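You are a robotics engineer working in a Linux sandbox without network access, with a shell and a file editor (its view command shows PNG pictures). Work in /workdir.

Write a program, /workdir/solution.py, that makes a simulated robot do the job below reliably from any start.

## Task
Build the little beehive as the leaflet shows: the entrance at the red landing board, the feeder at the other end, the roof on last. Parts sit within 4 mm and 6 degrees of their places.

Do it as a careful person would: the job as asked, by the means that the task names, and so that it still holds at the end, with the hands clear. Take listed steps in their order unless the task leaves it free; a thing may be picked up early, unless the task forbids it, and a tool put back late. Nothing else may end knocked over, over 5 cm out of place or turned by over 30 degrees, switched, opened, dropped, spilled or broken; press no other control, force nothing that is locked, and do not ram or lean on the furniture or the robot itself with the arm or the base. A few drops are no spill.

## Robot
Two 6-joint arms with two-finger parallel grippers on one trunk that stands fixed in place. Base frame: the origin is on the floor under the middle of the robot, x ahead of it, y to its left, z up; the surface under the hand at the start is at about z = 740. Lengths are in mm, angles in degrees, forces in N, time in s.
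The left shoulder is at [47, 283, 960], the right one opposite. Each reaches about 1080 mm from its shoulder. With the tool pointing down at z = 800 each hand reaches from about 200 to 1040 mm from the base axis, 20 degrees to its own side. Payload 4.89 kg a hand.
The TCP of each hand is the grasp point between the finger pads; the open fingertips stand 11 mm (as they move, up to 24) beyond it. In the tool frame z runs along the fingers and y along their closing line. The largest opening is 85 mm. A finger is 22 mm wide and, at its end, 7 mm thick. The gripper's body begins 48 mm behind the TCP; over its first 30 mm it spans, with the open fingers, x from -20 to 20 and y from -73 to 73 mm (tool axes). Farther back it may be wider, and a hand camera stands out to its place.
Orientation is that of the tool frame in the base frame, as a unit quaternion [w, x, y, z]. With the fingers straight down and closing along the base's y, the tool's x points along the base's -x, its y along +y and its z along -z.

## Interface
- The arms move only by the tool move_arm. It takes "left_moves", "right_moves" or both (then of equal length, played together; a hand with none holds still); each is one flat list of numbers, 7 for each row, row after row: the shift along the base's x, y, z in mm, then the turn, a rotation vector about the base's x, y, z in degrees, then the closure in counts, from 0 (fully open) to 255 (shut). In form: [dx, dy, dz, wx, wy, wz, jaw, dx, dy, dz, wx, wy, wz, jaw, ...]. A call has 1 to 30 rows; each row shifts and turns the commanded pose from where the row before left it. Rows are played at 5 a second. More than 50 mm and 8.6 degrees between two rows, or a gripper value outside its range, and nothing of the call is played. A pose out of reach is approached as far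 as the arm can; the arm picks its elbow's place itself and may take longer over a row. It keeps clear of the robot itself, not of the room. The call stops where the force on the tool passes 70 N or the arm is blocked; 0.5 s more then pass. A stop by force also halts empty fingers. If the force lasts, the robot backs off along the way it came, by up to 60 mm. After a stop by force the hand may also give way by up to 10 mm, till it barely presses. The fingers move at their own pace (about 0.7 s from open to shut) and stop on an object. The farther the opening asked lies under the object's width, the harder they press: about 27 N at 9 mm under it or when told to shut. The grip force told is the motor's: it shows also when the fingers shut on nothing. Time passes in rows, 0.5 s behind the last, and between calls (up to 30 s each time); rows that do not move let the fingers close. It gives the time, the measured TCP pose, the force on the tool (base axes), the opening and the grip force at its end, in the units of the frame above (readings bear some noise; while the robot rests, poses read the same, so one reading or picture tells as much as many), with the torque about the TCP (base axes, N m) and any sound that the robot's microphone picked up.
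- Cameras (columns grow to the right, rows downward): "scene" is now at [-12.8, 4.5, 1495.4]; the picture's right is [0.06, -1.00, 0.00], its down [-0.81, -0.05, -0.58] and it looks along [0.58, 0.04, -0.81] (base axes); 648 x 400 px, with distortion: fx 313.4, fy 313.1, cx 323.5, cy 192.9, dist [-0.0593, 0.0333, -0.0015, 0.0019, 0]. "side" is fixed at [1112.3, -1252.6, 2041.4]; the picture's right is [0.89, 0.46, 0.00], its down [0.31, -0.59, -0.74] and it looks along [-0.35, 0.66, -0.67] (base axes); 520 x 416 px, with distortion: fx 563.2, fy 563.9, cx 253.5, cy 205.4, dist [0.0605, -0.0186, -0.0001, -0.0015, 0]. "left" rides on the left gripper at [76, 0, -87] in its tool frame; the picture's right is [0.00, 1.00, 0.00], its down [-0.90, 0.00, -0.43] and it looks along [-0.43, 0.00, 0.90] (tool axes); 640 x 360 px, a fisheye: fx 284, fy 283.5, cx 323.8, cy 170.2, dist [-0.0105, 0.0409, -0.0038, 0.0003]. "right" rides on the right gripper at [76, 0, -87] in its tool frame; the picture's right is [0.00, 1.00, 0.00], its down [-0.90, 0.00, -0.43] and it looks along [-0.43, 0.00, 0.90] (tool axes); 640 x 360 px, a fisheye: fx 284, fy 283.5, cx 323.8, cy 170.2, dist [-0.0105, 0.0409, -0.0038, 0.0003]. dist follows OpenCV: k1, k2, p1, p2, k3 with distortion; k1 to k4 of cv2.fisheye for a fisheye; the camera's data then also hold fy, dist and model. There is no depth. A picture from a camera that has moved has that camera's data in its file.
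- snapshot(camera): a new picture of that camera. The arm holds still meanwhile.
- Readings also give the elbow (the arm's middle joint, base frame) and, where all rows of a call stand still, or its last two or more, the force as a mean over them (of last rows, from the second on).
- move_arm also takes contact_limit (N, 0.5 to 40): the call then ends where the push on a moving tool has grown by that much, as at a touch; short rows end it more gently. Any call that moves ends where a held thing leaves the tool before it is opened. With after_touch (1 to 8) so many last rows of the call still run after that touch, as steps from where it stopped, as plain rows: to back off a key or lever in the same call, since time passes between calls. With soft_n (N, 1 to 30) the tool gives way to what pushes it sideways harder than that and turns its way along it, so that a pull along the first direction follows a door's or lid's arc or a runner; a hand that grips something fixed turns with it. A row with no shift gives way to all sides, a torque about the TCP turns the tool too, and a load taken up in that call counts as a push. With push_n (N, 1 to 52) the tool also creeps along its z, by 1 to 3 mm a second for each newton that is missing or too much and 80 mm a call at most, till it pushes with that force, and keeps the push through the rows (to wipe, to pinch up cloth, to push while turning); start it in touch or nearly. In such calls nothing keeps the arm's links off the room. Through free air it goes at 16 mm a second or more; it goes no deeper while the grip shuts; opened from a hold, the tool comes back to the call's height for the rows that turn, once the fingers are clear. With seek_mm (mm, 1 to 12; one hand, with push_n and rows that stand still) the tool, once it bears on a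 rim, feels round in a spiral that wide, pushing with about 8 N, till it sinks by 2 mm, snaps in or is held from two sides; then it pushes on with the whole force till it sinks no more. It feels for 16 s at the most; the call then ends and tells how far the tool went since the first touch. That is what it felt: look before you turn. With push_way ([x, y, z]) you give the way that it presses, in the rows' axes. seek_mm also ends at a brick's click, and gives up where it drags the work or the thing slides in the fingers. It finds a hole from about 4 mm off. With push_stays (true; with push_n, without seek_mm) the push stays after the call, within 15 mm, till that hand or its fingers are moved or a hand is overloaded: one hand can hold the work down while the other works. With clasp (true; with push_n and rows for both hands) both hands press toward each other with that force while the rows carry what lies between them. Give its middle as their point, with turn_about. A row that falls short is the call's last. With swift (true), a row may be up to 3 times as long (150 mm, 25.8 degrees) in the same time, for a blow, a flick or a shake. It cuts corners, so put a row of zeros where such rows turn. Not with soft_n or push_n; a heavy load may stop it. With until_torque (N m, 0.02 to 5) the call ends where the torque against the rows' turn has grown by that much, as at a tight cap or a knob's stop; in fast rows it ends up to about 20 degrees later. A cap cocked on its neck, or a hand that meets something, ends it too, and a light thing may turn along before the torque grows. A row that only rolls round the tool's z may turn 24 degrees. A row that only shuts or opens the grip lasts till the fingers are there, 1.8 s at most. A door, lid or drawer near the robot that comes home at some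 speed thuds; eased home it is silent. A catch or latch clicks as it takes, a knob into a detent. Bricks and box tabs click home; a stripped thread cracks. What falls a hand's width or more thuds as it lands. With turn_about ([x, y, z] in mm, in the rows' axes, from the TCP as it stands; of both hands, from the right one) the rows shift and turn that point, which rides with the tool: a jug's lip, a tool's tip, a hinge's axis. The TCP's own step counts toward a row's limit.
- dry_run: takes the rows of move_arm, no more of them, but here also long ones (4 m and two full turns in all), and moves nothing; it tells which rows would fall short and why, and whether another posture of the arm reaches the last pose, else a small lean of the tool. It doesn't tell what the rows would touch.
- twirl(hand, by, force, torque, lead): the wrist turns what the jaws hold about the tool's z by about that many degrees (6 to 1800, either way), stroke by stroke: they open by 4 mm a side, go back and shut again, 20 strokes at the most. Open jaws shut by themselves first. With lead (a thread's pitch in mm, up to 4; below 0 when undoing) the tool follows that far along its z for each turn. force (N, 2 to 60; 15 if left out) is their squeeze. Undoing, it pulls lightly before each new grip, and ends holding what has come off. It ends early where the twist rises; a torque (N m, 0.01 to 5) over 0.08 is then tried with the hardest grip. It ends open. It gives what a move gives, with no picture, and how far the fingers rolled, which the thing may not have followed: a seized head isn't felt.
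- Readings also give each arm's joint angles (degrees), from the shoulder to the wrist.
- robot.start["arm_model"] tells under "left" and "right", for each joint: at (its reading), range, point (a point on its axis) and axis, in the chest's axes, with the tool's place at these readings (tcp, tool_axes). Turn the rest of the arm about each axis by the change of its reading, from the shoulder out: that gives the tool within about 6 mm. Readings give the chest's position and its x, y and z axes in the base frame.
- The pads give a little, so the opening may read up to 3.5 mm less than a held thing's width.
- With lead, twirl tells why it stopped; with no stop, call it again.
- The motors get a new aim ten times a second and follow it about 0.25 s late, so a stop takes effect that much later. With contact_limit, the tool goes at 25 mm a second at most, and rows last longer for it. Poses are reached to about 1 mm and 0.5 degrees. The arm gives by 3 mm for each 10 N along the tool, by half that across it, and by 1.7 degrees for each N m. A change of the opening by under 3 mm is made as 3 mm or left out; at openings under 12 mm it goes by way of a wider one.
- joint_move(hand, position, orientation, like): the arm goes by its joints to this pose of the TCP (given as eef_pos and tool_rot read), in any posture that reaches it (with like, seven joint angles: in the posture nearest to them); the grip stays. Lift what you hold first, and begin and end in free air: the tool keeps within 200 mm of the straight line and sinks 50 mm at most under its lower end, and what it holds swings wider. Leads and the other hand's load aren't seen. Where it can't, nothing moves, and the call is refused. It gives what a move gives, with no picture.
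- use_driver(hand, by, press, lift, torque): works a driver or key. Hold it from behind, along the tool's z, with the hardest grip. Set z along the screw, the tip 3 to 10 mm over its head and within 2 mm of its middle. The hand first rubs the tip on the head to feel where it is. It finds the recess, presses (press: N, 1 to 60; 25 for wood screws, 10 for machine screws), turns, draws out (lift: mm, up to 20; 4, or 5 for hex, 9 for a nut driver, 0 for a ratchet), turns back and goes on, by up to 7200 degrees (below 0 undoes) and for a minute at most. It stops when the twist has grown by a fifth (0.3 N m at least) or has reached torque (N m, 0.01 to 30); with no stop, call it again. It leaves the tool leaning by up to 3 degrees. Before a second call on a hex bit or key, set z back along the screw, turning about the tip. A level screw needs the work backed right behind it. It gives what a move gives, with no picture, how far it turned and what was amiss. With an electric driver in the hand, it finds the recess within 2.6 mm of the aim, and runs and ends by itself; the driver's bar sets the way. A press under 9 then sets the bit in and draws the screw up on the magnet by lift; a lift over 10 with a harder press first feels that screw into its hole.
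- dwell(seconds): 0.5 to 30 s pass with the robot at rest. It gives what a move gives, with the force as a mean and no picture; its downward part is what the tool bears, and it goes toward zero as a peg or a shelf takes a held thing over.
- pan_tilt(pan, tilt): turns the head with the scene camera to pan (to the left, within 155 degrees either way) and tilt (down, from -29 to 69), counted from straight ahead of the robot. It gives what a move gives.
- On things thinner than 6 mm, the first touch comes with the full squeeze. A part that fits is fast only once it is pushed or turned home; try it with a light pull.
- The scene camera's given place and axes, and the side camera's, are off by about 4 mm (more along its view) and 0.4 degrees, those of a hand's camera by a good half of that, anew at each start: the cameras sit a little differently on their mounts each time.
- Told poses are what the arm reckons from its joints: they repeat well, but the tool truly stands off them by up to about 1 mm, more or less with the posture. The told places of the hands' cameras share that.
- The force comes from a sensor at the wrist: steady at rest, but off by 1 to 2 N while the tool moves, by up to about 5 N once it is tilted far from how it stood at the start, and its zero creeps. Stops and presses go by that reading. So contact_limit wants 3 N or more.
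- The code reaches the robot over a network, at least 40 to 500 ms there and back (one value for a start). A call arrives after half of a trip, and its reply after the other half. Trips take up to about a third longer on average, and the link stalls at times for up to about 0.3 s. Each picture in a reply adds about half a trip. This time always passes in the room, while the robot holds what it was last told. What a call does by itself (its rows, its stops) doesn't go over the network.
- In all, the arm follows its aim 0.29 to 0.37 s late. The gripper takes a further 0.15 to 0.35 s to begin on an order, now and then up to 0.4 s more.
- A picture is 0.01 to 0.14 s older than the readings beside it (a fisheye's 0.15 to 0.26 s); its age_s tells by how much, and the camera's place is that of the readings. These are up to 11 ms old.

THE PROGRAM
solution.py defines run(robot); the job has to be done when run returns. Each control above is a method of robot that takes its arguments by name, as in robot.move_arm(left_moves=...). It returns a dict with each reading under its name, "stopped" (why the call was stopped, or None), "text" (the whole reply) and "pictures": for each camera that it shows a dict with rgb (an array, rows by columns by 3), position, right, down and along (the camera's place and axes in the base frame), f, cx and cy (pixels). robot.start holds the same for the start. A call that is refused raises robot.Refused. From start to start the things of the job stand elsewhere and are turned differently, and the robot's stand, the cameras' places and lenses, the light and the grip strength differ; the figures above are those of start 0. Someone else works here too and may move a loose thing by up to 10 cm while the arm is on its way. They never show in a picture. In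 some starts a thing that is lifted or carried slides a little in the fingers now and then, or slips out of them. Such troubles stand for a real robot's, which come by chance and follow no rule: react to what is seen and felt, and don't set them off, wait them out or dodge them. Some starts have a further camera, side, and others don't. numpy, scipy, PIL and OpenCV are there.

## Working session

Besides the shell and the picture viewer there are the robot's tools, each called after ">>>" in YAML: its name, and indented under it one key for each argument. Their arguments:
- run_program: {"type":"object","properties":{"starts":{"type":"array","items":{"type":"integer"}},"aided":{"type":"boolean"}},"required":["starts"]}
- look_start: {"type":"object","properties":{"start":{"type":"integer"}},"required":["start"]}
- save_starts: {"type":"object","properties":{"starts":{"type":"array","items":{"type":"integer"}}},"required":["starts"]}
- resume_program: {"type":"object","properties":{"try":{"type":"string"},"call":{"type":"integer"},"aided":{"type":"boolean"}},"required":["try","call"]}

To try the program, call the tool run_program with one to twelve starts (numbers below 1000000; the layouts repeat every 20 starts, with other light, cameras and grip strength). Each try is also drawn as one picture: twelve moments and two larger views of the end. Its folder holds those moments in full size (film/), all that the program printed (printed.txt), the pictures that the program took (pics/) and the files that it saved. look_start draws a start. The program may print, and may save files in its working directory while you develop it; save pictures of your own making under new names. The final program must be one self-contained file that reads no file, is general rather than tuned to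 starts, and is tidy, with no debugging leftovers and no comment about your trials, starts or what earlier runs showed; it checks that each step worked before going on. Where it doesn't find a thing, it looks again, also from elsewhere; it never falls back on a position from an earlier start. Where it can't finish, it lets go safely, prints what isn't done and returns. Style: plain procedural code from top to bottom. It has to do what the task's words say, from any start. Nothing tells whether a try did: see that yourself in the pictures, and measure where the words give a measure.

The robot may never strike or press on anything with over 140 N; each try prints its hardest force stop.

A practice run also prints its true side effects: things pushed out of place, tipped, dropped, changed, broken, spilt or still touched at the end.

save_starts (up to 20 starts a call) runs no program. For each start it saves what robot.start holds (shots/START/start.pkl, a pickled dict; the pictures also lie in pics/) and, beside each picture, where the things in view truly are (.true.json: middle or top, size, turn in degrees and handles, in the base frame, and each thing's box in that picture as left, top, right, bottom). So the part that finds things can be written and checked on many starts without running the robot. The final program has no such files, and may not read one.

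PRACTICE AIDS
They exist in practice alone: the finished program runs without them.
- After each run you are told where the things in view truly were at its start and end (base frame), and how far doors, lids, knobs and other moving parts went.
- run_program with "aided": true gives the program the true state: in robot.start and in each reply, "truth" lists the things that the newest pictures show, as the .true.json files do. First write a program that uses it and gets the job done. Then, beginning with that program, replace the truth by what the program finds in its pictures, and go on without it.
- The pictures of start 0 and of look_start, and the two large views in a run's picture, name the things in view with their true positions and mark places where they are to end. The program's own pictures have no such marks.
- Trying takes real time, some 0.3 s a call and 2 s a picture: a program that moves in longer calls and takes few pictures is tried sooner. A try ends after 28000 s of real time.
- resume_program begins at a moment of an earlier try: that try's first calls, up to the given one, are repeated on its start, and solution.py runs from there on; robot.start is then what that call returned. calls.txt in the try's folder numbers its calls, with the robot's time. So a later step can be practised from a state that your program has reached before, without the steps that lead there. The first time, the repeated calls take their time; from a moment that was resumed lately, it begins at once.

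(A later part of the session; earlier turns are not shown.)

```bash
cd /workdir; ls; ls src dev runs 2>/dev/null; wc -l src/*.py; cat dev/build.sh; cat src/00_head.py src/10_geometry.py src/20_models.py
```

```text
__pycache__
dev
pics
runs
shots
solution.py
src
start0
v
dev:
base0.py
build.sh
cal.pkl
cam0.py
lib.py
mont.py
mount16.pkl
mv.py
survey0.py
t1.py
t10.py
t11.py
t12.py
t13.py
t14.py
t2.py
t3.py
t4.py
t5.py
t6.py
t7.py
t8.py
t9.py
tail.py

runs:
002_start0
003_start0
004_start5
005_start16
006_start16
007_start1
007_start14
007_start2
008_start0
008_start11
008_start12
008_start19
008_start7
008_start8
008_start9

src:
00_head.py
10_geometry.py
20_models.py
30_camera.py
40_fit.py
50_find.py
55_identify.py
60_motion.py
   12 src/00_head.py
  144 src/10_geometry.py
   89 src/20_models.py
   61 src/30_camera.py
  165 src/40_fit.py
   95 src/50_find.py
  113 src/55_identify.py
  163 src/60_motion.py
  842 total
#!/bin/bash
# usage: build.sh [extra files...]; with none, the final program
cd /workdir; cat src/*.py "$@" > solution.py; python -m py_compile solution.py && wc -l solution.py
"""Builds the little beehive of the leaflet.

The robot surveys the bench with its hand cameras, calibrates them on the floor board and
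then fits the parts in the leaflet's order. Each part is found by its colour and outline,
measured again in the fingers, lowered under a force limit and checked in a picture.
Poses are 4 x 4 matrices in the base frame; lengths are in mm, angles in degrees.
"""
import cv2
import numpy as np
from scipy.spatial.transform import Rotation, Slerp


# ---------------------------------------------------------------- geometry

def vec(*values):
    return np.array(values, float)


def unit(v):
    return v / np.linalg.norm(v)


def shift(x=0.0, y=0.0, z=0.0):
    pose = np.eye(4)
    pose[:3, 3] = x, y, z
    return pose


def turn(x=0.0, y=0.0, z=0.0):
    """The pose that turns by this rotation vector, in degrees."""
    pose = np.eye(4)
    pose[:3, :3] = cv2.Rodrigues(np.radians(vec(x, y, z)))[0]
    return pose


def inv(pose):
    return np.linalg.inv(pose)


def apply(pose, points):
    return np.asarray(points, float) @ pose[:3, :3].T + pose[:3, 3]


def nudge(step):
    """The pose of a small step: three shifts in mm, three turns in degrees."""
    return shift(*step[:3]) @ turn(*step[3:])


def step_of(pose):
    return np.r_[pose[:3, 3], Rotation.from_matrix(pose[:3, :3]).as_rotvec(degrees=True)]


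def yaw_of(pose):
    return np.degrees(np.arctan2(pose[1, 0], pose[0, 0]))


def lean_of(pose):
    return np.degrees(np.arccos(np.clip(pose[2, 2], -1, 1)))


def upright(pose):
    return shift(*pose[:3, 3]) @ turn(z=yaw_of(pose))


def wrap(angle):
    return (angle + 180) % 360 - 180


def box(x0, x1, y0, y1, z0, z1):
    return [sorted((x0, x1)), sorted((y0, y1)), sorted((z0, z1))]


def slab(width, depth, z0, z1, x=0.0, y=0.0):
    return box(x - width / 2, x + width / 2, y - depth / 2, y + depth / 2, z0, z1)


def depth_outside(boxes, points):
    """How far each point lies from the nearest box; below 0 inside one."""
    gap = np.maximum(boxes[:, :, 0] - points[:, None], points[:, None] - boxes[:, :, 1])
    return (np.linalg.norm(np.maximum(gap, 0), axis=2) + np.minimum(gap.max(2), 0)).min(1)


def first_hit(boxes, starts, rays):
    """How far each ray goes until it enters a box; infinite if it meets none."""
    rays = np.where(np.abs(rays) < 1e-9, 1e-9, rays)[..., None, :]
    near = (boxes[:, :, 0] + 0.1 - starts[..., None, :]) / rays
    far = (boxes[:, :, 1] - 0.1 - starts[..., None, :]) / rays
    enter = np.maximum(np.minimum(near, far).max(-1), 0)
    return np.where(enter < np.maximum(near, far).min(-1), enter, np.inf).min(-1)


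def separation(pose, boxes, other_pose, other_boxes, sweep):
    """The least gap between two sets of boxes while the first moves by the sweep; below 0 if they overlap."""
    own, other = pose[:3, :3].T, other_pose[:3, :3].T
    axes = np.vstack([own, other, np.cross(np.vstack([own, sweep])[:, None], np.vstack([own, other])).reshape(-1, 3)])
    length = np.linalg.norm(axes, axis=1)
    axes = (axes[length > 0.02] / length[length > 0.02, None]).T
    middles = (apply(pose, boxes.mean(2)) + sweep / 2) @ axes
    radii = np.ptp(boxes, axis=2) @ np.abs(own @ axes) / 2 + np.abs(sweep @ axes) / 2
    other_middles = apply(other_pose, other_boxes.mean(2)) @ axes
    other_radii = np.ptp(other_boxes, axis=2) @ np.abs(other @ axes) / 2
    return (np.abs(middles[:, None] - other_middles) - radii[:, None] - other_radii).max(2).min()


def line(a, b, spacing=2.5):
    """Rows of point and direction along a straight edge."""
    a, b = vec(*a), vec(*b)
    length = np.linalg.norm(b - a)
    count = int(np.clip(round(length / spacing), 1, 8 + length / 8))
    along = (np.arange(count) + 0.5) / count
    if length > 6:
        along = (1 + along * (length - 2)) / length
    return np.c_[a + along[:, None] * (b - a), np.tile((b - a) / length, (count, 1))]


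def outline(width, depth, z, x=0.0, y=0.0, spacing=2.5):
    corners = [(x + i * width / 2, y + j * depth / 2, z) for i, j in ((1, 1), (-1, 1), (-1, -1), (1, -1))]
    return np.vstack([line(corners[i - 1], corners[i], spacing) for i in range(4)])


def circle(radius, z, x=0.0, y=0.0):
    a = np.linspace(0, 2 * np.pi, int(8 + 2 * radius), endpoint=False)
    return np.c_[x + radius * np.cos(a), y + radius * np.sin(a), z + 0 * a, -np.sin(a), np.cos(a), 0 * a]


def box_edges(boxes):
    """Samples of the convex edges of a union of boxes."""
    found = []
    for limits in boxes:
        for axis in range(3):
            a, b = (axis + 1) % 3, (axis + 2) % 3
            for i, j in ((0, 0), (0, 1), (1, 0), (1, 1)):
                ends = limits.T.copy()
                ends[:, a], ends[:, b] = limits[a, i], limits[b, j]
                edge = line(*ends)
                filled = 0
                for da, db in ((1, 1), (1, -1), (-1, 1), (-1, -1)):
                    probe = edge[:, :3].copy()
                    probe[:, a] += 0.2 * da
                    probe[:, b] += 0.2 * db
                    filled = filled + (depth_outside(boxes, probe) <= 0)
                found.append(edge[filled == 1])
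    return np.vstack(found)


def disc(radius, z0, z1):
    """Boxes that together come close to an upright cylinder."""
    return [slab(2 * radius * a, 2 * radius * b, z0, z1) for a, b in ((0.97, 0.45), (0.77, 0.77), (0.45, 0.97))]


def shape(boxes, marks=(), plain=()):
    """A model: boxes with their edges, further edges (marks), and boxes without edges (plain)."""
    edges = [box_edges(np.array(boxes, float))] if len(boxes) else []
    return {"boxes": np.array(list(boxes) + list(plain), float), "edges": np.vstack([np.zeros((0, 6))] + edges + list(marks))}


# ---------------------------------------------------------------- the kit and the hand
# The hive's frame lies on the floor board, midway between the mortises, x toward the entrance.
# Each part's frame lies at the middle of its foot, x along its length and z up.

FLOOR_HEIGHT = 24.0
HALF_LENGTH, HALF_WIDTH = 118.0, 67.0  # from the hive's middle to a post's
WALL_HEIGHT = 110.0
NOTCHES = (-90.0, -54.0, -18.0, 18.0, 54.0, 90.0)
NOTCH_DEPTH = 9.5
CORNERS = ((1, 1), (-1, 1), (-1, -1), (1, -1))
MORTISES = [outline(14.6, 14.6, 0, i * HALF_LENGTH, j * HALF_WIDTH, 1.5) for i, j in CORNERS]

RAILS = [box(s * 20, s * 32, -15, -11, 0, 32) for s in (-1, 1)] + [box(s * 26, s * 32, -11, -5, 0, 32) for s in (-1, 1)]

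MODELS = {
    "floor": shape([], MORTISES + [outline(305.5, 174, 0, 14.75), outline(26.5, 169, 0, 153.1)],
                   [slab(305.5, 174, -FLOOR_HEIGHT, 0, 14.75)]),
    "landing board": shape([slab(26.5, 169, -1, 0)]),
    "post": shape([box(-8, 14, -8, 14, 0, 110), box(-14, -8, 5.5, 14, 0, 110), box(5.5, 14, -14, -8, 0, 110),
                   box(-14, -5.5, -14, -5.5, 0, 110)], plain=[slab(14, 14, -16, 0), slab(7, 7, 110, 119)]),
    "side wall": shape([slab(219, 10, 0, WALL_HEIGHT - NOTCH_DEPTH)]
                       + [slab(18.3, 10, 0, WALL_HEIGHT, x) for x in (-72, -36, 0, 36, 72)]
                       + [box(s * 98.8, s * 109.5, -5, 5, 0, WALL_HEIGHT) for s in (-1, 1)]),
    "plain wall": shape([slab(117, 10, 0, WALL_HEIGHT)]),
    "entrance wall": shape([slab(117, 10, 11, WALL_HEIGHT)]
                           + [box(s * 17, s * 58.5, -5, 5, 0, 11) for s in (-1, 1)] + RAILS),
    "rails": shape(RAILS, plain=[slab(117, 10, 0, WALL_HEIGHT)]),
    "slide": shape([slab(50, 4.5, 0, 46), box(-7, 7, -19.5, -2, 26.5, 46)]),
    "feeder": shape([slab(103, 2.2, 0, 94, 0, s * 10.9) for s in (-1, 1)]
                    + [slab(2.2, 24, 0, 94, s * 50.4) for s in (-1, 1)]
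                    + [slab(103, 24, 0, 2)] + [box(s * 51.5, s * 72, -8, 8, 85, 94) for s in (-1, 1)]),
    "frame": shape([slab(144, 16, 83, 92)],
                   plain=[slab(102, 12, 0, 6), slab(89, 2, 6, 83)] + [slab(7, 15, 6, 83, s * 47.5) for s in (-1, 1)]),
    "crown board": shape([slab(264, 162, 0, 8)] + [slab(264, 8, 8, 24, 0, s * 77) for s in (-1, 1)]
                         + [slab(8, 162, 8, 24, s * 128) for s in (-1, 1)]
                         + [slab(14, 146, 8, 24, s * 52) for s in (-1, 1)], [circle(15.2, 8)]),
    "cork": shape([], [circle(18.9, 21.2), circle(18.9, 8.8)], disc(18, 9, 21) + disc(14, 0, 9)),
    "roof": shape([slab(281.5, 179.5, 0, 36.5), slab(119, 18.6, 36.5, 58.7)]),
    "leaflet": shape([slab(421, 2, 0, 297)]),
    "leaflet's foot": shape([], [line((-210, -1, 0), (210, -1, 0))], [slab(421, 2, 0, 30)]),
    "table": shape([], plain=[slab(3000, 3000, -40, 0)]),
}

# For each kind of part: how many there are, its colour, the heights of its foot over the table in its rack
# or standing free, and the rack's boxes around it.
KINDS = {
    "post": (4, "wood", (18,), [slab(58, 48, -18, 0)]),
    "side wall": (2, "blue", (8,), [slab(278, 46, -8, 0)]),
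    "plain wall": (1, "yellow", (8,), [slab(140, 46, -8, 0)]),
    "entrance wall": (1, "yellow", (8,), [slab(140, 46, -8, 0)]),
    "frame": (5, "wood", (14,), [slab(10, 108, -14, 91, s * 67) for s in (-1, 1)]),
    "feeder": (1, "green", (12, 0), []),
    "crown board": (1, "wood", (0,), []),
    "roof": (1, "grey", (0,), []),
    "cork": (1, "wood", (0,), []),
    "slide": (1, "red", (18,), []),
}
SLIDE_HOLDER = [box(29, 62, -24, 24, -18, 0), box(22, 30, -24, 24, 0, 20), box(36, 44, -24, 24, 0, 20)]  # by the last post

HAND_BODY = ([box(-20, 20, -40, 40, -95, -48), box(-57, -30, -20, 20, -114, -70)] + disc(40, -200, -82)
             + disc(55, -300, -190))
HAND_CAMERA = [box(58, 94, -16, 16, -106, -72), box(30, 70, -12, 12, -114, -94)]


def tip_reach(opening):
    """How far the fingertips stand beyond the TCP at this opening."""
    swing = 5.8 + opening / 2
    return -32.6 + np.sqrt(57.0 ** 2 - (swing - 12.0) ** 2)


def finger_boxes(opening):
    half, tip = opening / 2, tip_reach(opening)
    boxes = []
    for s in (-1, 1):
        boxes += [box(-11, 11, s * half, s * (half + 7.5), tip - 37.5, tip),
                  box(-11, 11, s * half, s * (half + 14), tip - 50, tip - 6.5),
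                  box(-14, 14, s * half, s * (half + 32), tip - 55, tip - 36)]
        for part in np.linspace(0, 0.75, 4):
            inner = half * (1 - part - 0.25)
            outer = (half + 32) + (part + 0.25) * (max(half + 32, 66) - half - 32)
            low = tip - 52
            boxes.append(box(-20, 20, s * inner, s * outer, low + (-75 - low) * (part + 0.25), low + (-75 - low) * part))
    return boxes


def hand_boxes(opening):
    return np.array(finger_boxes(opening) + HAND_BODY + HAND_CAMERA, float)
```

```bash
cd /workdir; cat src/30_camera.py src/40_fit.py src/50_find.py
```

```text
# ---------------------------------------------------------------- cameras

CAMERA_ON_TOOL = shift(75.7, 0, -87) @ turn(z=90) @ turn(x=-25.5)
MOUNT = {"left": np.eye(4), "right": np.eye(4), "scene": np.eye(4)}  # corrections of the told camera poses


def make_view(camera, picture, tcp=None, opening=85.0):
    """A picture made ready for measuring. A hand camera is placed by its tool, whose position is tcp."""
    axes = np.array([picture["right"], picture["down"], picture["along"]], float).T
    told, tool = shift(*picture["position"]), None
    told[:3, :3] = Rotation.from_matrix(axes).as_matrix()
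    if tcp is not None:
        tool = told @ inv(CAMERA_ON_TOOL)
        tool[:3, 3] = tcp
        told = tool @ CAMERA_ON_TOOL
    rgb = cv2.GaussianBlur(picture["rgb"].astype(np.float32) / 255, (0, 0), 0.7)
    return {"camera": camera, "told": told, "tool": tool, "opening": opening, "rgb": rgb,
            "lab": cv2.cvtColor(rgb, cv2.COLOR_RGB2Lab) * np.float32([1, 1.3, 1.3]),
            "focal": vec(picture["f"], picture.get("fy", picture["f"])),
            "centre": vec(picture["cx"], picture["cy"]),
            "dist": vec(*picture["dist"]), "fisheye": picture["model"] == "fisheye"}


def eye_of(view):
    return view["told"] @ MOUNT[view["camera"]]


def to_pixels(view, points):
    """The pixels of points given in the camera's own frame."""
    k = view["dist"]
    if view["fisheye"]:
        radius = np.hypot(points[..., 0], points[..., 1]) + 1e-9
        angle = np.arctan2(radius, points[..., 2])
        a2 = np.minimum(angle, 1.5) ** 2
        flat = points[..., :2] * (angle * (1 + a2 * (k[0] + a2 * (k[1] + a2 * (k[2] + a2 * k[3])))) / radius)[..., None]
    else:
        x, y = (points[..., i] / np.maximum(points[..., 2], 1.0) for i in (0, 1))
        r2 = np.minimum(x * x + y * y, 3.0)
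        radial = 1 + r2 * (k[0] + r2 * (k[1] + r2 * k[4]))
        flat = np.stack([x * radial + 2 * k[2] * x * y + k[3] * (r2 + 2 * x * x),
                         y * radial + 2 * k[3] * x * y + k[2] * (r2 + 2 * y * y)], -1)
    return flat * view["focal"] + view["centre"]


def project(view, points):
    return to_pixels(view, apply(inv(eye_of(view)), points))


def in_picture(view, pixels, margin=4):
    size = vec(*view["rgb"].shape[1::-1])
    inside = ((pixels > margin) & (pixels < size - 1 - margin)).all(-1)
    if view["fisheye"]:
        inside &= np.linalg.norm(pixels - view["centre"], axis=-1) < 1.06 * view["focal"][0]
    return inside


def sample(image, pixels):
    maps = pixels.astype(np.float32)
    return cv2.remap(image, maps[..., 0], maps[..., 1], cv2.INTER_LINEAR)


# ---------------------------------------------------------------- fitting models to the edges in pictures
# A thing is a dict with its kind, its model and its pose; while "hand" is set, the pose is in that tool's frame.

def make_thing(kind, pose):
    return {"kind": kind, "model": MODELS[kind], "pose": pose, "hand": None}


def pose_in(view, thing):
    return view["tool"] @ thing["pose"] if thing["hand"] else thing["pose"]


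def hidden(view, points, things):
    """Which points the things or the hand's own fingers hide in this view."""
    eye = eye_of(view)[:3, 3]
    solids = [(pose_in(view, t), t["model"]["boxes"]) for t in things if t["hand"] in (None, view["camera"])]
    if view["tool"] is not None:
        fingers = np.array(finger_boxes(view["opening"]) + HAND_BODY[:1] + HAND_BODY[2:5], float)
        solids.append((view["tool"], fingers + vec(-0.7, 0.7)))
    length = np.linalg.norm(points - eye, axis=1)
    rays, covered = (points - eye) / length[:, None], np.zeros(len(points), bool)
    for pose, boxes in solids:
        start, turned = apply(inv(pose), eye), rays @ pose[:3, :3]
        bounds = np.array([[boxes[:, :, 0].min(0), boxes[:, :, 1].max(0)]]).transpose(0, 2, 1)
        near = ~covered & (first_hit(bounds, start, turned) < length)
        covered[near] = first_hit(boxes, start, turned[near]) < length[near]
    return covered


def edge_profiles(view, thing, others, reach):
    """The thing's visible edge samples, with the picture's edge strength across each of them."""
    pose, edges = pose_in(view, thing), thing["model"]["edges"]
    points = apply(pose, edges[:, :3])
    pixels = project(view, points)
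    along = project(view, points + edges[:, 3:] @ pose[:3, :3].T) - pixels
    scale = view["focal"][0] / np.linalg.norm(points - eye_of(view)[:3, 3], axis=1)
    keep = in_picture(view, pixels) & (np.linalg.norm(along, axis=1) > 0.25 * scale)
    keep[keep] = ~hidden(view, points[keep], [thing] + [t for t in others if t is not thing])
    if keep.sum() < 3:
        return None
    pixels, along = pixels[keep], along[keep] / np.linalg.norm(along[keep], axis=1, keepdims=True)
    normal = along[:, ::-1] * vec(-1, 1)
    across = np.arange(-reach - 1, reach + 1.1, 0.5)
    track = pixels[:, None] + across[None, :, None] * normal[:, None]
    colours = sum(sample(view["lab"], track + slip * along[:, None]) for slip in (-1.5, 0, 1.5)) / 3
    strength = np.linalg.norm(colours[:, 2:] - colours[:, :-2], axis=2)
    return {"view": view, "thing": thing, "local": edges[keep, :3], "index": np.flatnonzero(keep), "pixels": pixels,
            "normal": normal, "across": across[1:-1], "strength": strength, "scale": scale[keep]}


def edge_peaks(seen):
    """The sub-pixel places and the weights of the maxima of edge strength."""
    strength = seen["strength"]
    before, middle, after = strength[:, :-2], strength[:, 1:-1], strength[:, 2:]
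    is_peak = (middle > before) & (middle >= after)
    bend = np.minimum(before - 2 * middle + after, -1e-6)
    seen["place"] = seen["across"][1:-1] + np.where(is_peak, 0.25 * (before - after) / bend, 0)
    seen["weight"] = is_peak * middle ** 2 / (middle ** 2 + 2.0 ** 2) * middle / (middle + 4)


def edge_offsets(seen, pose, eye):
    pixels = to_pixels(seen["view"], apply(inv(eye) @ pose, seen["local"]))
    return ((pixels - seen["pixels"]) * seen["normal"]).sum(1)


def offset_slopes(seen, pivot=None):
    """How the edge samples move across their edges for a step of the thing about a pivot, or else of the camera."""
    pose, eye = pose_in(seen["view"], seen["thing"]), eye_of(seen["view"])
    steps = [nudge(0.05 * row) for row in np.eye(6)]
    if pivot is None:
        return np.stack([edge_offsets(seen, pose, eye @ s) for s in steps], 1) / 0.05
    return np.stack([edge_offsets(seen, pose @ pivot @ s @ inv(pivot), eye) for s in steps], 1) / 0.05


def pull(seen, offsets, width):
    """For each sample, the way to its likeliest edge and the trust in it."""
    miss = seen["place"] - offsets[:, None]
    liking = seen["weight"] * np.exp(-0.5 * (miss / width) ** 2)
    best = liking.argmax(1)[:, None]
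    return np.take_along_axis(miss, best, 1)[:, 0], np.take_along_axis(liking, best, 1)[:, 0]


def search_step(seens, spread, pivot):
    """The step, within about the spread, that lays the most samples on edges."""
    rng = np.random.default_rng(1)
    slopes = np.vstack([offset_slopes(s, pivot) for s in seens])
    place, weight = (np.vstack([s[key] for s in seens]) for key in ("place", "weight"))
    chosen = rng.permutation(len(slopes))[:500]
    slopes, place, weight = slopes[chosen], place[chosen], weight[chosen]
    across = seens[0]["across"]
    steps, rows = np.zeros((1, 6)), np.arange(len(slopes))
    for width, size, count in ((2.0, 1.0, 3000), (1.5, 0.3, 1500), (1.0, 0.12, 1000), (0.8, 0.05, 600)):
        table = (weight[:, None] * np.exp(-0.5 * ((place[:, None] - across[None, :, None]) / width) ** 2)).max(2)
        table[:, [0, -1]] = 0
        steps = np.vstack([steps, steps[rng.integers(len(steps), size=count)] + rng.normal(size=(count, 6)) * spread * size])
        cells = np.clip(np.rint((steps @ slopes.T - across[0]) * 2).astype(int), 0, len(across) - 1)
        score = table[rows, cells].mean(1) - 0.004 * ((steps / spread) ** 2).sum(1)
        steps = steps[np.argsort(-score)[:max(1, count // 60)]]
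    return steps[0]


def gather(views, thing, others, reach):
    seens = [s for s in (edge_profiles(view, thing, others, reach) for view in views) if s]
    for seen in seens:
        edge_peaks(seen)
    return seens


def fit(thing, views, spread, others=(), pivot=np.eye(4), search=True):
    """Moves the thing's pose onto the edges in the views. The spread tells how far off it may be, along and
    about the axes of the pivot, a frame on the thing. Gives for each visible sample how well it lies on an edge."""
    spread = np.maximum(vec(*spread), 1e-3)
    first = thing["pose"] @ pivot
    seens = gather(views, thing, others, 4)
    if seens and search:
        slopes = np.vstack([offset_slopes(s, pivot) for s in seens])
        reach = int(np.clip(2.5 * np.percentile(np.linalg.norm(slopes * spread, axis=1), 90), 4, 40))
        thing["pose"] = first @ nudge(search_step(gather(views, thing, others, reach), spread, pivot)) @ inv(pivot)
    for width in (1.5, 1.0, 0.8):
        seens = gather(views, thing, others, 4)
        if not seens:
            return np.zeros(1)
        slopes = [offset_slopes(s, pivot) for s in seens]
        step, so_far = np.zeros(6), step_of(inv(first) @ thing["pose"] @ pivot)
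        for _ in range(5):
            lhs, rhs = np.diag(spread ** -2), -(so_far + step) / spread ** 2
            for seen, slope in zip(seens, slopes):
                miss, trust = pull(seen, slope @ step, width)
                lhs, rhs = lhs + (slope.T * trust) @ slope, rhs + (slope.T * trust) @ miss
            step = step + np.linalg.solve(lhs, rhs)
        thing["pose"] = thing["pose"] @ pivot @ nudge(step) @ inv(pivot)
    return np.concatenate([pull(s, slope @ step, 0.8)[1] for s, slope in zip(seens, slopes)])


def calibrate(views, things, others=()):
    """Fits the things' poses and the hand cameras' mounts together."""
    hands = sorted({view["camera"] for view in views})
    spread = np.r_[np.tile([5, 5, 5, 0.5, 0.5, 0.5], len(hands)), np.tile([10, 10, 10, 0.05, 0.05, 5], len(things)),
                   np.tile([0.3, 0.3, 0.3, 0.02, 0.02, 0.02], len(views))]
    slack = np.zeros((len(views), 6))  # each view's own error
    for width in (3.0, 2.0, 1.5, 1.0, 0.8, 0.8):
        terms = []
        for v, view in enumerate(views):
            for t, thing in enumerate(things):
                for seen in gather([view], thing, list(things) + list(others), 8):
                    slope = np.zeros((len(seen["local"]), len(spread) // 6, 6))
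                    slope[:, hands.index(view["camera"])] = slope[:, v - len(views)] = offset_slopes(seen)
                    slope[:, len(hands) + t] = offset_slopes(seen, np.eye(4))
                    terms.append((seen, slope.reshape(len(slope), -1)))
        so_far = np.r_[np.ravel([step_of(MOUNT[h]) for h in hands]), np.zeros(6 * (len(things) + len(views)))]
        step = np.r_[np.zeros(6 * (len(hands) + len(things))), slack.ravel()]
        for _ in range(5):
            lhs, rhs = np.diag(spread ** -2), -(so_far + step) / spread ** 2
            for seen, slope in terms:
                miss, trust = pull(seen, slope @ step, width)
                lhs, rhs = lhs + (slope.T * trust) @ slope, rhs + (slope.T * trust) @ miss
            step = step + np.linalg.solve(lhs, rhs)
        steps = step.reshape(-1, 6)
        slack = steps[-len(views):]
        for hand, change in zip(hands, steps):
            MOUNT[hand] = MOUNT[hand] @ nudge(change)
        for thing, change in zip(things, steps[len(hands):]):
            thing["pose"] = thing["pose"] @ nudge(change)
    return slack


# ---------------------------------------------------------------- finding things by colour

COLOURS = {  # ranges of hue, saturation and value; a second range is for glaring light
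    "red": [((-20, 14), (0.52, 2), (0.12, 2))],
    "wood": [((21, 42), (0.28, 0.76), (0.3, 2)), ((21, 62), (0.08, 0.5), (0.9, 2))],
    "yellow": [((39, 62), (0.58, 2), (0.3, 2)), ((44, 64), (0.35, 2), (0.9, 2))],
    "green": [((95, 165), (0.39, 2), (0.08, 2))],
    "blue": [((180, 230), (0.24, 2), (0.12, 2))],
    "grey": [((-90, 400), (-1, 0.3), (0.3, 2))],
}
CELL = 2.5  # the pitch of the search grid


def colour_mask(view, colour):
    """For each pixel, from 0 to 1, how well it has this colour."""
    if colour not in view:
        hsv = cv2.cvtColor(view["rgb"], cv2.COLOR_RGB2HSV)
        hsv[..., 0] = (hsv[..., 0] + 60) % 360 - 60
        within = [np.minimum(hsv - r[:, 0], r[:, 1] - hsv) / np.float32([4, 0.08, 0.1]) for r in np.float32(COLOURS[colour])]
        view[colour] = np.clip(0.5 + np.min(within, 3).max(0), 0, 1)
    return view[colour]


def clear_mask(view):
    """1 for the pixels that show the room, 0 for the lens's border and the hand's own fingers."""
    if "clear" not in view:
        rows, columns = np.indices(view["rgb"].shape[:2])
        view["clear"] = in_picture(view, np.stack([columns, rows], -1), 1).astype(np.float32)
        if view["tool"] is not None:
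            for limits in finger_boxes(view["opening"]) + HAND_BODY[:1]:
                pixels = project(view, apply(view["tool"], box_edges(np.array([limits]) + vec(-2, 2))[:, :3]))
                cv2.fillConvexPoly(view["clear"], cv2.convexHull(pixels.astype(np.int32)), 0)
    return view["clear"]


def level_maps(views, colour, xs, ys, z):
    """Three maps of a level grid, as means over the views: the colour's share, and the edges' doubled direction."""
    grid = np.stack(np.broadcast_arrays(xs[:, None], ys, z), -1)
    total, count = np.zeros((3,) + grid.shape[:2], np.float32), 0.7
    for view in views:
        pixels = project(view, grid)
        clear = cv2.erode(sample(clear_mask(view), pixels), None)
        lab = sample(view["lab"], pixels)
        dx, dy = (cv2.Sobel(lab, -1, *order, scale=0.25) for order in ((0, 1), (1, 0)))
        xx, yy, xy = (np.einsum("ijk,ijk->ij", a, b) for a, b in ((dx, dx), (dy, dy), (dx, dy)))
        weight = clear / (xx + yy + 8.0 ** 2)
        total += clear * sample(colour_mask(view, colour), pixels), weight * (yy - xx), weight * -2 * xy
        count = count + clear
    return total / count


def top_template(model, rest):
    """Points on the upper faces of a model in this resting pose, and samples of its upper edges."""
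    size, up, rng = np.abs(model["boxes"]).max() * 1.5, rest[2, :3], np.random.default_rng(1)
    points = np.c_[rng.uniform(-size, size, (20000, 2)), np.full(20000, 500.0)]
    points[:, 2] -= first_hit(model["boxes"], apply(inv(rest), points), -up)
    lowest = points[:, 2].max() - 30
    edges = model["edges"][np.isinf(first_hit(model["boxes"] + vec(-0.5, 0.5), model["edges"][:, :3] + 2 * up, up))]
    edges = np.c_[apply(rest, edges[:, :3]), edges[:, 3:] @ rest[:3, :3].T]
    edges = edges[(edges[:, 2] > lowest) & (np.abs(edges[:, 5]) < 0.7)]
    return points[points[:, 2] > lowest][:40], rng.permutation(edges)[:80]


def proposals(views, model, colour, rest, area, count):
    """The poses within the area, turned about z from the resting pose, that best suit the colour and the outline."""
    inner, edges = top_template(model, rest)
    points = np.vstack([inner, edges[:, :3]])
    radius = np.hypot(points[:, 0], points[:, 1]).max()
    border = int(radius / CELL) + 2
    xs, ys = (np.arange(low - border * CELL, high + border * CELL, CELL) for low, high in area[:2])
    levels, level = np.unique(np.round((points[:, 2] - points[:, 2].max()) / 6), return_inverse=True)
    maps = np.stack([level_maps(views, colour, xs, ys, area[2] + points[level == i, 2].mean()) for i in range(len(levels))], 1)
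    stride = 1 if radius < 100 else 2
    likely = cv2.dilate((maps[0].max(0) > 0.45).astype(np.uint8), np.ones((7, 7)))
    i, j = border + stride * np.array(np.nonzero(likely[border:-border:stride, border:-border:stride]))
    shares, cosines, sines = maps.reshape(3, -1)
    yaws = np.arange(0, 360, min(10, 220 / radius))
    scores = np.zeros((len(yaws), len(i)))
    for row, yaw in zip(scores, yaws):
        cells = np.rint(apply(turn(z=yaw), points)[:, :2] / CELL).astype(int)
        cells = (level * len(xs) + cells[:, 0]) * len(ys) + cells[:, 1]
        share = shares[(i * len(ys) + j)[:, None] + cells[:len(inner)]].mean(1)
        cells = (i * len(ys) + j)[share > 0.3, None] + cells[len(inner):]
        doubled = 2 * (np.arctan2(edges[:, 4], edges[:, 3]) + np.radians(yaw))
        row[share > 0.3] = share[share > 0.3] * (cosines[cells] @ np.cos(doubled) + sines[cells] @ np.sin(doubled)) / len(edges)
    best, found = scores.max(0), []
    while len(found) < count and len(best) and best.max() > 0.04:
        k = best.argmax()
        place = shift(xs[i[k]], ys[j[k]], area[2]) @ turn(z=yaws[scores[:, k].argmax()])
        found.append((best[k], place @ rest))
        local = apply(inv(place), np.c_[xs[i], ys[j], 0 * i])
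        best[(np.abs(local[:, :2]) < np.abs(points[:, :2]).max(0) + 12).all(1)] = 0
    return found
```

```bash
cd /workdir; cat src/55_identify.py src/60_motion.py
```

```text
def centre_of(model):
    return (model["boxes"][:, :, 0].min(0) + model["boxes"][:, :, 1].max(0)) / 2


def corners_of(boxes):
    return np.vstack([boxes[:, (0, 1, 2), (i, j, k)] for i in (0, 1) for j in (0, 1) for k in (0, 1)])


def lying(kind, attitude):
    """The pose in which a part with this attitude just touches the table."""
    return shift(z=-apply(attitude, corners_of(MODELS[kind]["boxes"]))[:, 2].min()) @ attitude


def colour_share(thing, views, others):
    """How much of what the views show of the thing's faces has its colour."""
    boxes, rng = thing["model"]["boxes"], np.random.default_rng(1)
    if thing["kind"] in ("frame", "roof"):
        boxes = boxes[:1]
    chosen = rng.choice(boxes, 150, p=np.ptp(boxes, axis=2).prod(1) / np.ptp(boxes, axis=2).prod(1).sum())
    inside = rng.uniform(chosen[:, :, 0], chosen[:, :, 1])
    if thing["kind"] == "roof":
        inside[:, 2] = boxes[0, 2, 1] - 1
    total, count = 0.0, 5.0
    for view in views:
        points = apply(pose_in(view, thing), inside)
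        pixels = project(view, points)[None]
        shown = sample(clear_mask(view), pixels)[0] > 0.9
        shown[shown] = ~hidden(view, points[shown], [t for t in others if t is not thing and t["kind"] != "table"])
        total, count = total + sample(colour_mask(view, KINDS[thing["kind"]][1]), pixels)[0, shown].sum(), count + shown.sum()
    return total / count


def measure(thing, views, spread, others):
    """Fits a thing that stands on the bench; the spread is along and about level axes. Gives its support."""
    middle = apply(thing["pose"], centre_of(thing["model"]))
    pivot = inv(thing["pose"]) @ shift(*middle) @ turn(z=yaw_of(thing["pose"]))
    support = fit(thing, views, spread, others, pivot)
    thing["match"] = support.mean() * min(1.0, colour_share(thing, views, others) / 0.6) * min(1.0, len(support) / 20)
    return support


def nearest_views(views, point, count):
    """The views that show this point from closest by."""
    def distance(view):
        shown = sample(clear_mask(view), project(view, point)[None, None])[0, 0]
        return np.linalg.norm(eye_of(view)[:3, 3] - point) + 500 * (1 - shown)
    return sorted(views, key=distance)[:count]


def identify(kind, pose, views, others):
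    """The part at about this pose, turned as the views show it: a post by its grooves, an end wall by its rails."""
    spread = (2, 2, 2, 6, 6, 4) if kind == "slide" else (2, 2, 1.5, 0.3, 0.3, 0.01 if kind == "cork" else 3)
    variants = [make_thing(kind, pose @ turn(z=yaw)) for yaw in ((0, 90, 180, 270) if kind == "post" else (0,))]
    thing = max(variants, key=lambda variant: measure(variant, views, spread, others).mean())
    if kind == "plain wall":
        variants = [make_thing("rails", thing["pose"] @ turn(z=yaw)) for yaw in (0, 180)]
        supports = [fit(rails, views, (0.5, 0.5, 0.5, 0, 0, 0), others, search=False) for rails in variants]
        evidence = [(support - 0.27).sum() for support in supports]
        if max(evidence) > 25:
            thing.update(make_thing("entrance wall", variants[np.argmax(evidence)]["pose"]))
    return thing


def overlaps(thing, others):
    boxes = thing["model"]["boxes"]
    return any(separation(thing["pose"], boxes, other["pose"], other["model"]["boxes"], np.zeros(3)) < -4
               for other in others if not other["hand"] and other["kind"] not in ("rack", "leaflet"))


def find(kind, views, rests, area, others, count=1):
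    """Up to so many parts of a kind in the area that are none of the other things."""
    sought = "plain wall" if kind == "entrance wall" else kind
    candidates = []
    for rest in rests:
        poses = [pose for _, pose in proposals(views, MODELS[sought], KINDS[kind][1], rest, area, count + 6)]
        for pose in [pose for pose in poses if not overlaps(make_thing(sought, pose), others)][:count + 1]:
            candidates.append(identify(sought, pose, nearest_views(views, apply(pose, centre_of(MODELS[kind])), 5), others))
    found = []
    for thing in sorted(candidates, key=lambda thing: -thing["match"]):
        if thing["kind"] == kind and thing["match"] > 0.25 and not overlaps(thing, list(others) + found):
            found.append(thing)
    return found[:count]


def usual_rests(kind):
    rests = [shift(z=height) for height in KINDS[kind][2]]
    if kind == "slide":
        rests += [lying(kind, turn(x=tilt)) for tilt in (56.6, 38, 20)]
    return rests


def find_leaflet(views, area, others):
    found = []
    for _, pose in proposals(views, MODELS["leaflet's foot"], "grey", shift(z=3) @ turn(x=-30), area, 3):
        for yaw in (0, 180):
            leaflet = make_thing("leaflet", shift(*pose[:3, 3]) @ turn(z=yaw_of(pose) + yaw) @ turn(x=-30))
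            found.append((fit(leaflet, views, (8, 3, 2, 1, 0.1, 1), others).mean(), len(found), leaflet))
    return [max(found)[2]] if found and max(found)[0] > 0.3 else []


def racks_of(parts, table):
    """The racks, as boxes around the parts that stand in them."""
    racks = []
    for part in parts:
        _, _, heights, boxes = KINDS[part["kind"]]
        if boxes and abs(part["pose"][2, 3] - table - heights[0]) < 4:
            beyond = [apply(inv(part["pose"]), other["pose"][:3, 3])[0] for other in parts if other["kind"] == "post"]
            if part["kind"] == "post" and max(beyond) < 10:
                boxes = boxes + SLIDE_HOLDER
            racks.append({"kind": "rack", "model": shape([], plain=boxes), "pose": upright(part["pose"]), "hand": None})
    return racks


# ---------------------------------------------------------------- moving the arms

HANDS = ("left", "right")
DOWN = turn(y=180)  # fingers down, the camera toward the robot
WIDEST = 85.3
STATE = {}  # the robot, its last reading, and for each hand the pose and the opening last asked for
THINGS = []  # all that is known to be on the bench or in a hand


def call(name, **arguments):
    STATE["reading"] = getattr(STATE["robot"], name)(**arguments)
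    return STATE["reading"]["stopped"]


def tool_pose(hand):
    w, x, y, z = STATE["reading"][hand + "_tool_rot"]
    pose = shift(*STATE["reading"][hand + "_eef_pos"])
    pose[:3, :3] = Rotation.from_quat([x, y, z, w]).as_matrix()
    return pose


def felt(hand):
    return vec(*STATE["reading"][hand + "_wrist_force"])


def grip_width(hand):
    return STATE["reading"][hand + "_grip_width"]


def arm_posture(hand, joints):
    """The tool's pose, and the joints' points and axes, at these joint angles."""
    model, chest = STATE["robot"].start["arm_model"][hand], STATE["chest"]
    pose, points, axes = chest, [], []
    for angle, at, point, axis in zip(joints, model["at"], np.array(model["point"]), np.array(model["axis"])):
        points.append(apply(pose, point))
        axes.append(pose[:3, :3] @ axis)
        pose = pose @ shift(*point) @ turn(*(axis * (angle - at))) @ shift(*-point)
    tool = shift(*model["tcp"])
    tool[:3, :3] = Rotation.from_matrix(np.transpose(model["tool_axes"])).as_matrix()
    return pose @ tool, np.array(points), np.array(axes)


def joints_for(hand, goal):
    """The joint angles that give this tool pose in the arm's usual posture, or None."""
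    model = STATE["robot"].start["arm_model"][hand]
    joints = vec(*model["at"])
    for _ in range(25):
        tool, points, axes = arm_posture(hand, joints)
        miss = np.r_[goal[:3, 3] - tool[:3, 3], 300 * (goal[:3, 2] - tool[:3, 2])]
        if np.linalg.norm(miss) < 0.3:
            about = axes[-1] @ np.cross(tool[:3, 0], goal[:3, 0])
            joints[-1] = wrap(joints[-1] + np.degrees(np.arctan2(about, tool[:3, 0] @ goal[:3, 0])))
            return joints
        slopes = np.c_[np.cross(axes, tool[:3, 3] - points), 300 * np.cross(axes, tool[:3, 2])][:-1]
        step = np.degrees(np.linalg.solve(slopes @ slopes.T + 25 * np.eye(len(slopes)), slopes @ miss))
        joints[:-1] += step / max(1, np.abs(step).max() / 20)
    return None


def can_reach(hand, goal):
    joints = joints_for(hand, goal)
    if joints is None:
        return False
    low, high = np.transpose(STATE["robot"].start["arm_model"][hand]["range"])
    return bool((((joints > low + 5) & (joints < high - 5)) | (low == high)).all())


def route(hand, start, goal, step=40.0):
    """Poses along a straight line, eased at both ends. Large turns go the way that the wrist's range allows."""
    way, spin = goal[:3, 3] - start[:3, 3], step_of(goal @ inv(start))[3:]
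    parts = np.linspace(0, 1, 41)
    turns = [turn(*(spin * part)) @ start for part in parts]
    first, last = (joints_for(hand, pose) if np.linalg.norm(spin) > 10 else None for pose in (start, goal))
    if first is not None and last is not None:
        turns = [arm_posture(hand, first + (last - first) * part)[0] for part in parts]
    turns = Rotation.from_matrix([pose[:3, :3] for pose in [start] + turns[1:-1] + [goal]])
    angle = np.degrees((turns[1:] * turns[:-1].inv()).magnitude()).max() * (len(parts) - 1)
    count = int(np.ceil(max(np.linalg.norm(way) / step, angle / 8, 1e-6)))
    pace = np.r_[0.5, np.ones(count), 0.4] if count > 1 else np.ones(1)
    along = np.minimum(np.cumsum(pace) / pace.sum(), 1)
    poses = [shift(*(start[:3, 3] + way * part)) for part in along]
    for pose, axes in zip(poses, Slerp(parts, turns)(along).as_matrix()):
        pose[:3, :3] = axes
    return poses


def play(hand, poses, opening=None, **options):
    """Moves the tool through these poses, one for each row. Gives the reason if the arm stopped early."""
    if opening is not None:
        STATE["opening"][hand] = opening
    jaw = float(np.clip(round(255 * (1 - STATE["opening"][hand] / WIDEST)), 0, 255))
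    for first in range(0, len(poses), 30):
        rows = []
        for pose in poses[first:first + 30]:
            aim, STATE["aim"][hand] = STATE["aim"][hand], pose
            rows += (pose[:3, 3] - aim[:3, 3]).tolist() + step_of(pose @ inv(aim))[3:].tolist() + [jaw]
        stopped = call("move_arm", **{hand + "_moves": rows}, **options)
        if stopped:
            STATE["aim"][hand] = tool_pose(hand)
            return stopped
    return None


def move(hand, goals, step=40.0, rest=0, opening=None, **options):
    """Moves straight from goal to goal, then rests for so many rows."""
    poses = [STATE["aim"][hand]]
    for goal in goals:
        if np.abs(step_of(inv(poses[-1]) @ goal)).max() > 0.01:
            poses += route(hand, poses[-1], goal, step)
    return play(hand, poses[1:] + poses[-1:] * rest, opening, **options)


def held_by(hand):
    return next((thing for thing in THINGS if thing["hand"] == hand), None)


def clearance(pose, boxes, things, sweep=(0, 0, 0), enough=30.0):
    """The least gap between boxes at a pose, moving by the sweep, and the things that stand on the bench."""
    sweep, least = vec(*sweep), enough
    radius = np.linalg.norm(np.abs(boxes).max((0, 2))) + np.linalg.norm(sweep) / 2
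    for thing in things:
        others = thing["model"]["boxes"]
        if not thing["hand"] and depth_outside(others, apply(inv(thing["pose"]), [pose[:3, 3] + sweep / 2]))[0] < radius + least:
            least = min(least, separation(pose, boxes, thing["pose"], others, sweep))
    return least


def room_around(hand, pose, sweep=(0, 0, 0)):
    """The least gap between the bench's things and the hand with its load."""
    gap, load = clearance(pose, hand_boxes(grip_width(hand)), THINGS, sweep), held_by(hand)
    return min(gap, clearance(pose @ load["pose"], load["model"]["boxes"], THINGS, sweep)) if load else gap


def at_height(pose, z):
    return shift(z=z - pose[2, 3]) @ pose


def travel(hand, goal, opening=None, rest=3):
    """Goes up, across and down to the goal, high enough to clear all that is known."""
    start = STATE["aim"][hand]
    across = route(hand, start, goal, 25)
    for height in max(start[2, 3], goal[2, 3]) + np.arange(0, 300, 20):
        if all(room_around(hand, at_height(pose, height)) > 20 for pose in across):
            break
    return move(hand, [at_height(start, height), at_height(goal, height), goal], 45, rest, opening)


def look(hand):
    """A view from the camera of a hand at rest."""
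    picture = STATE["robot"].snapshot(camera=hand)["pictures"][hand]
    return make_view(hand, picture, STATE["reading"][hand + "_eef_pos"], grip_width(hand))


def begin(robot):
    start = robot.start
    chest = shift(*start["chest position"]) if "chest position" in start else shift(z=960)
    STATE.update(robot=robot, reading=start, chest=chest, opening={hand: WIDEST for hand in HANDS})
    STATE["aim"] = {hand: tool_pose(hand) for hand in HANDS}
    THINGS.clear()
    for camera in MOUNT:
        MOUNT[camera] = np.eye(4)
```

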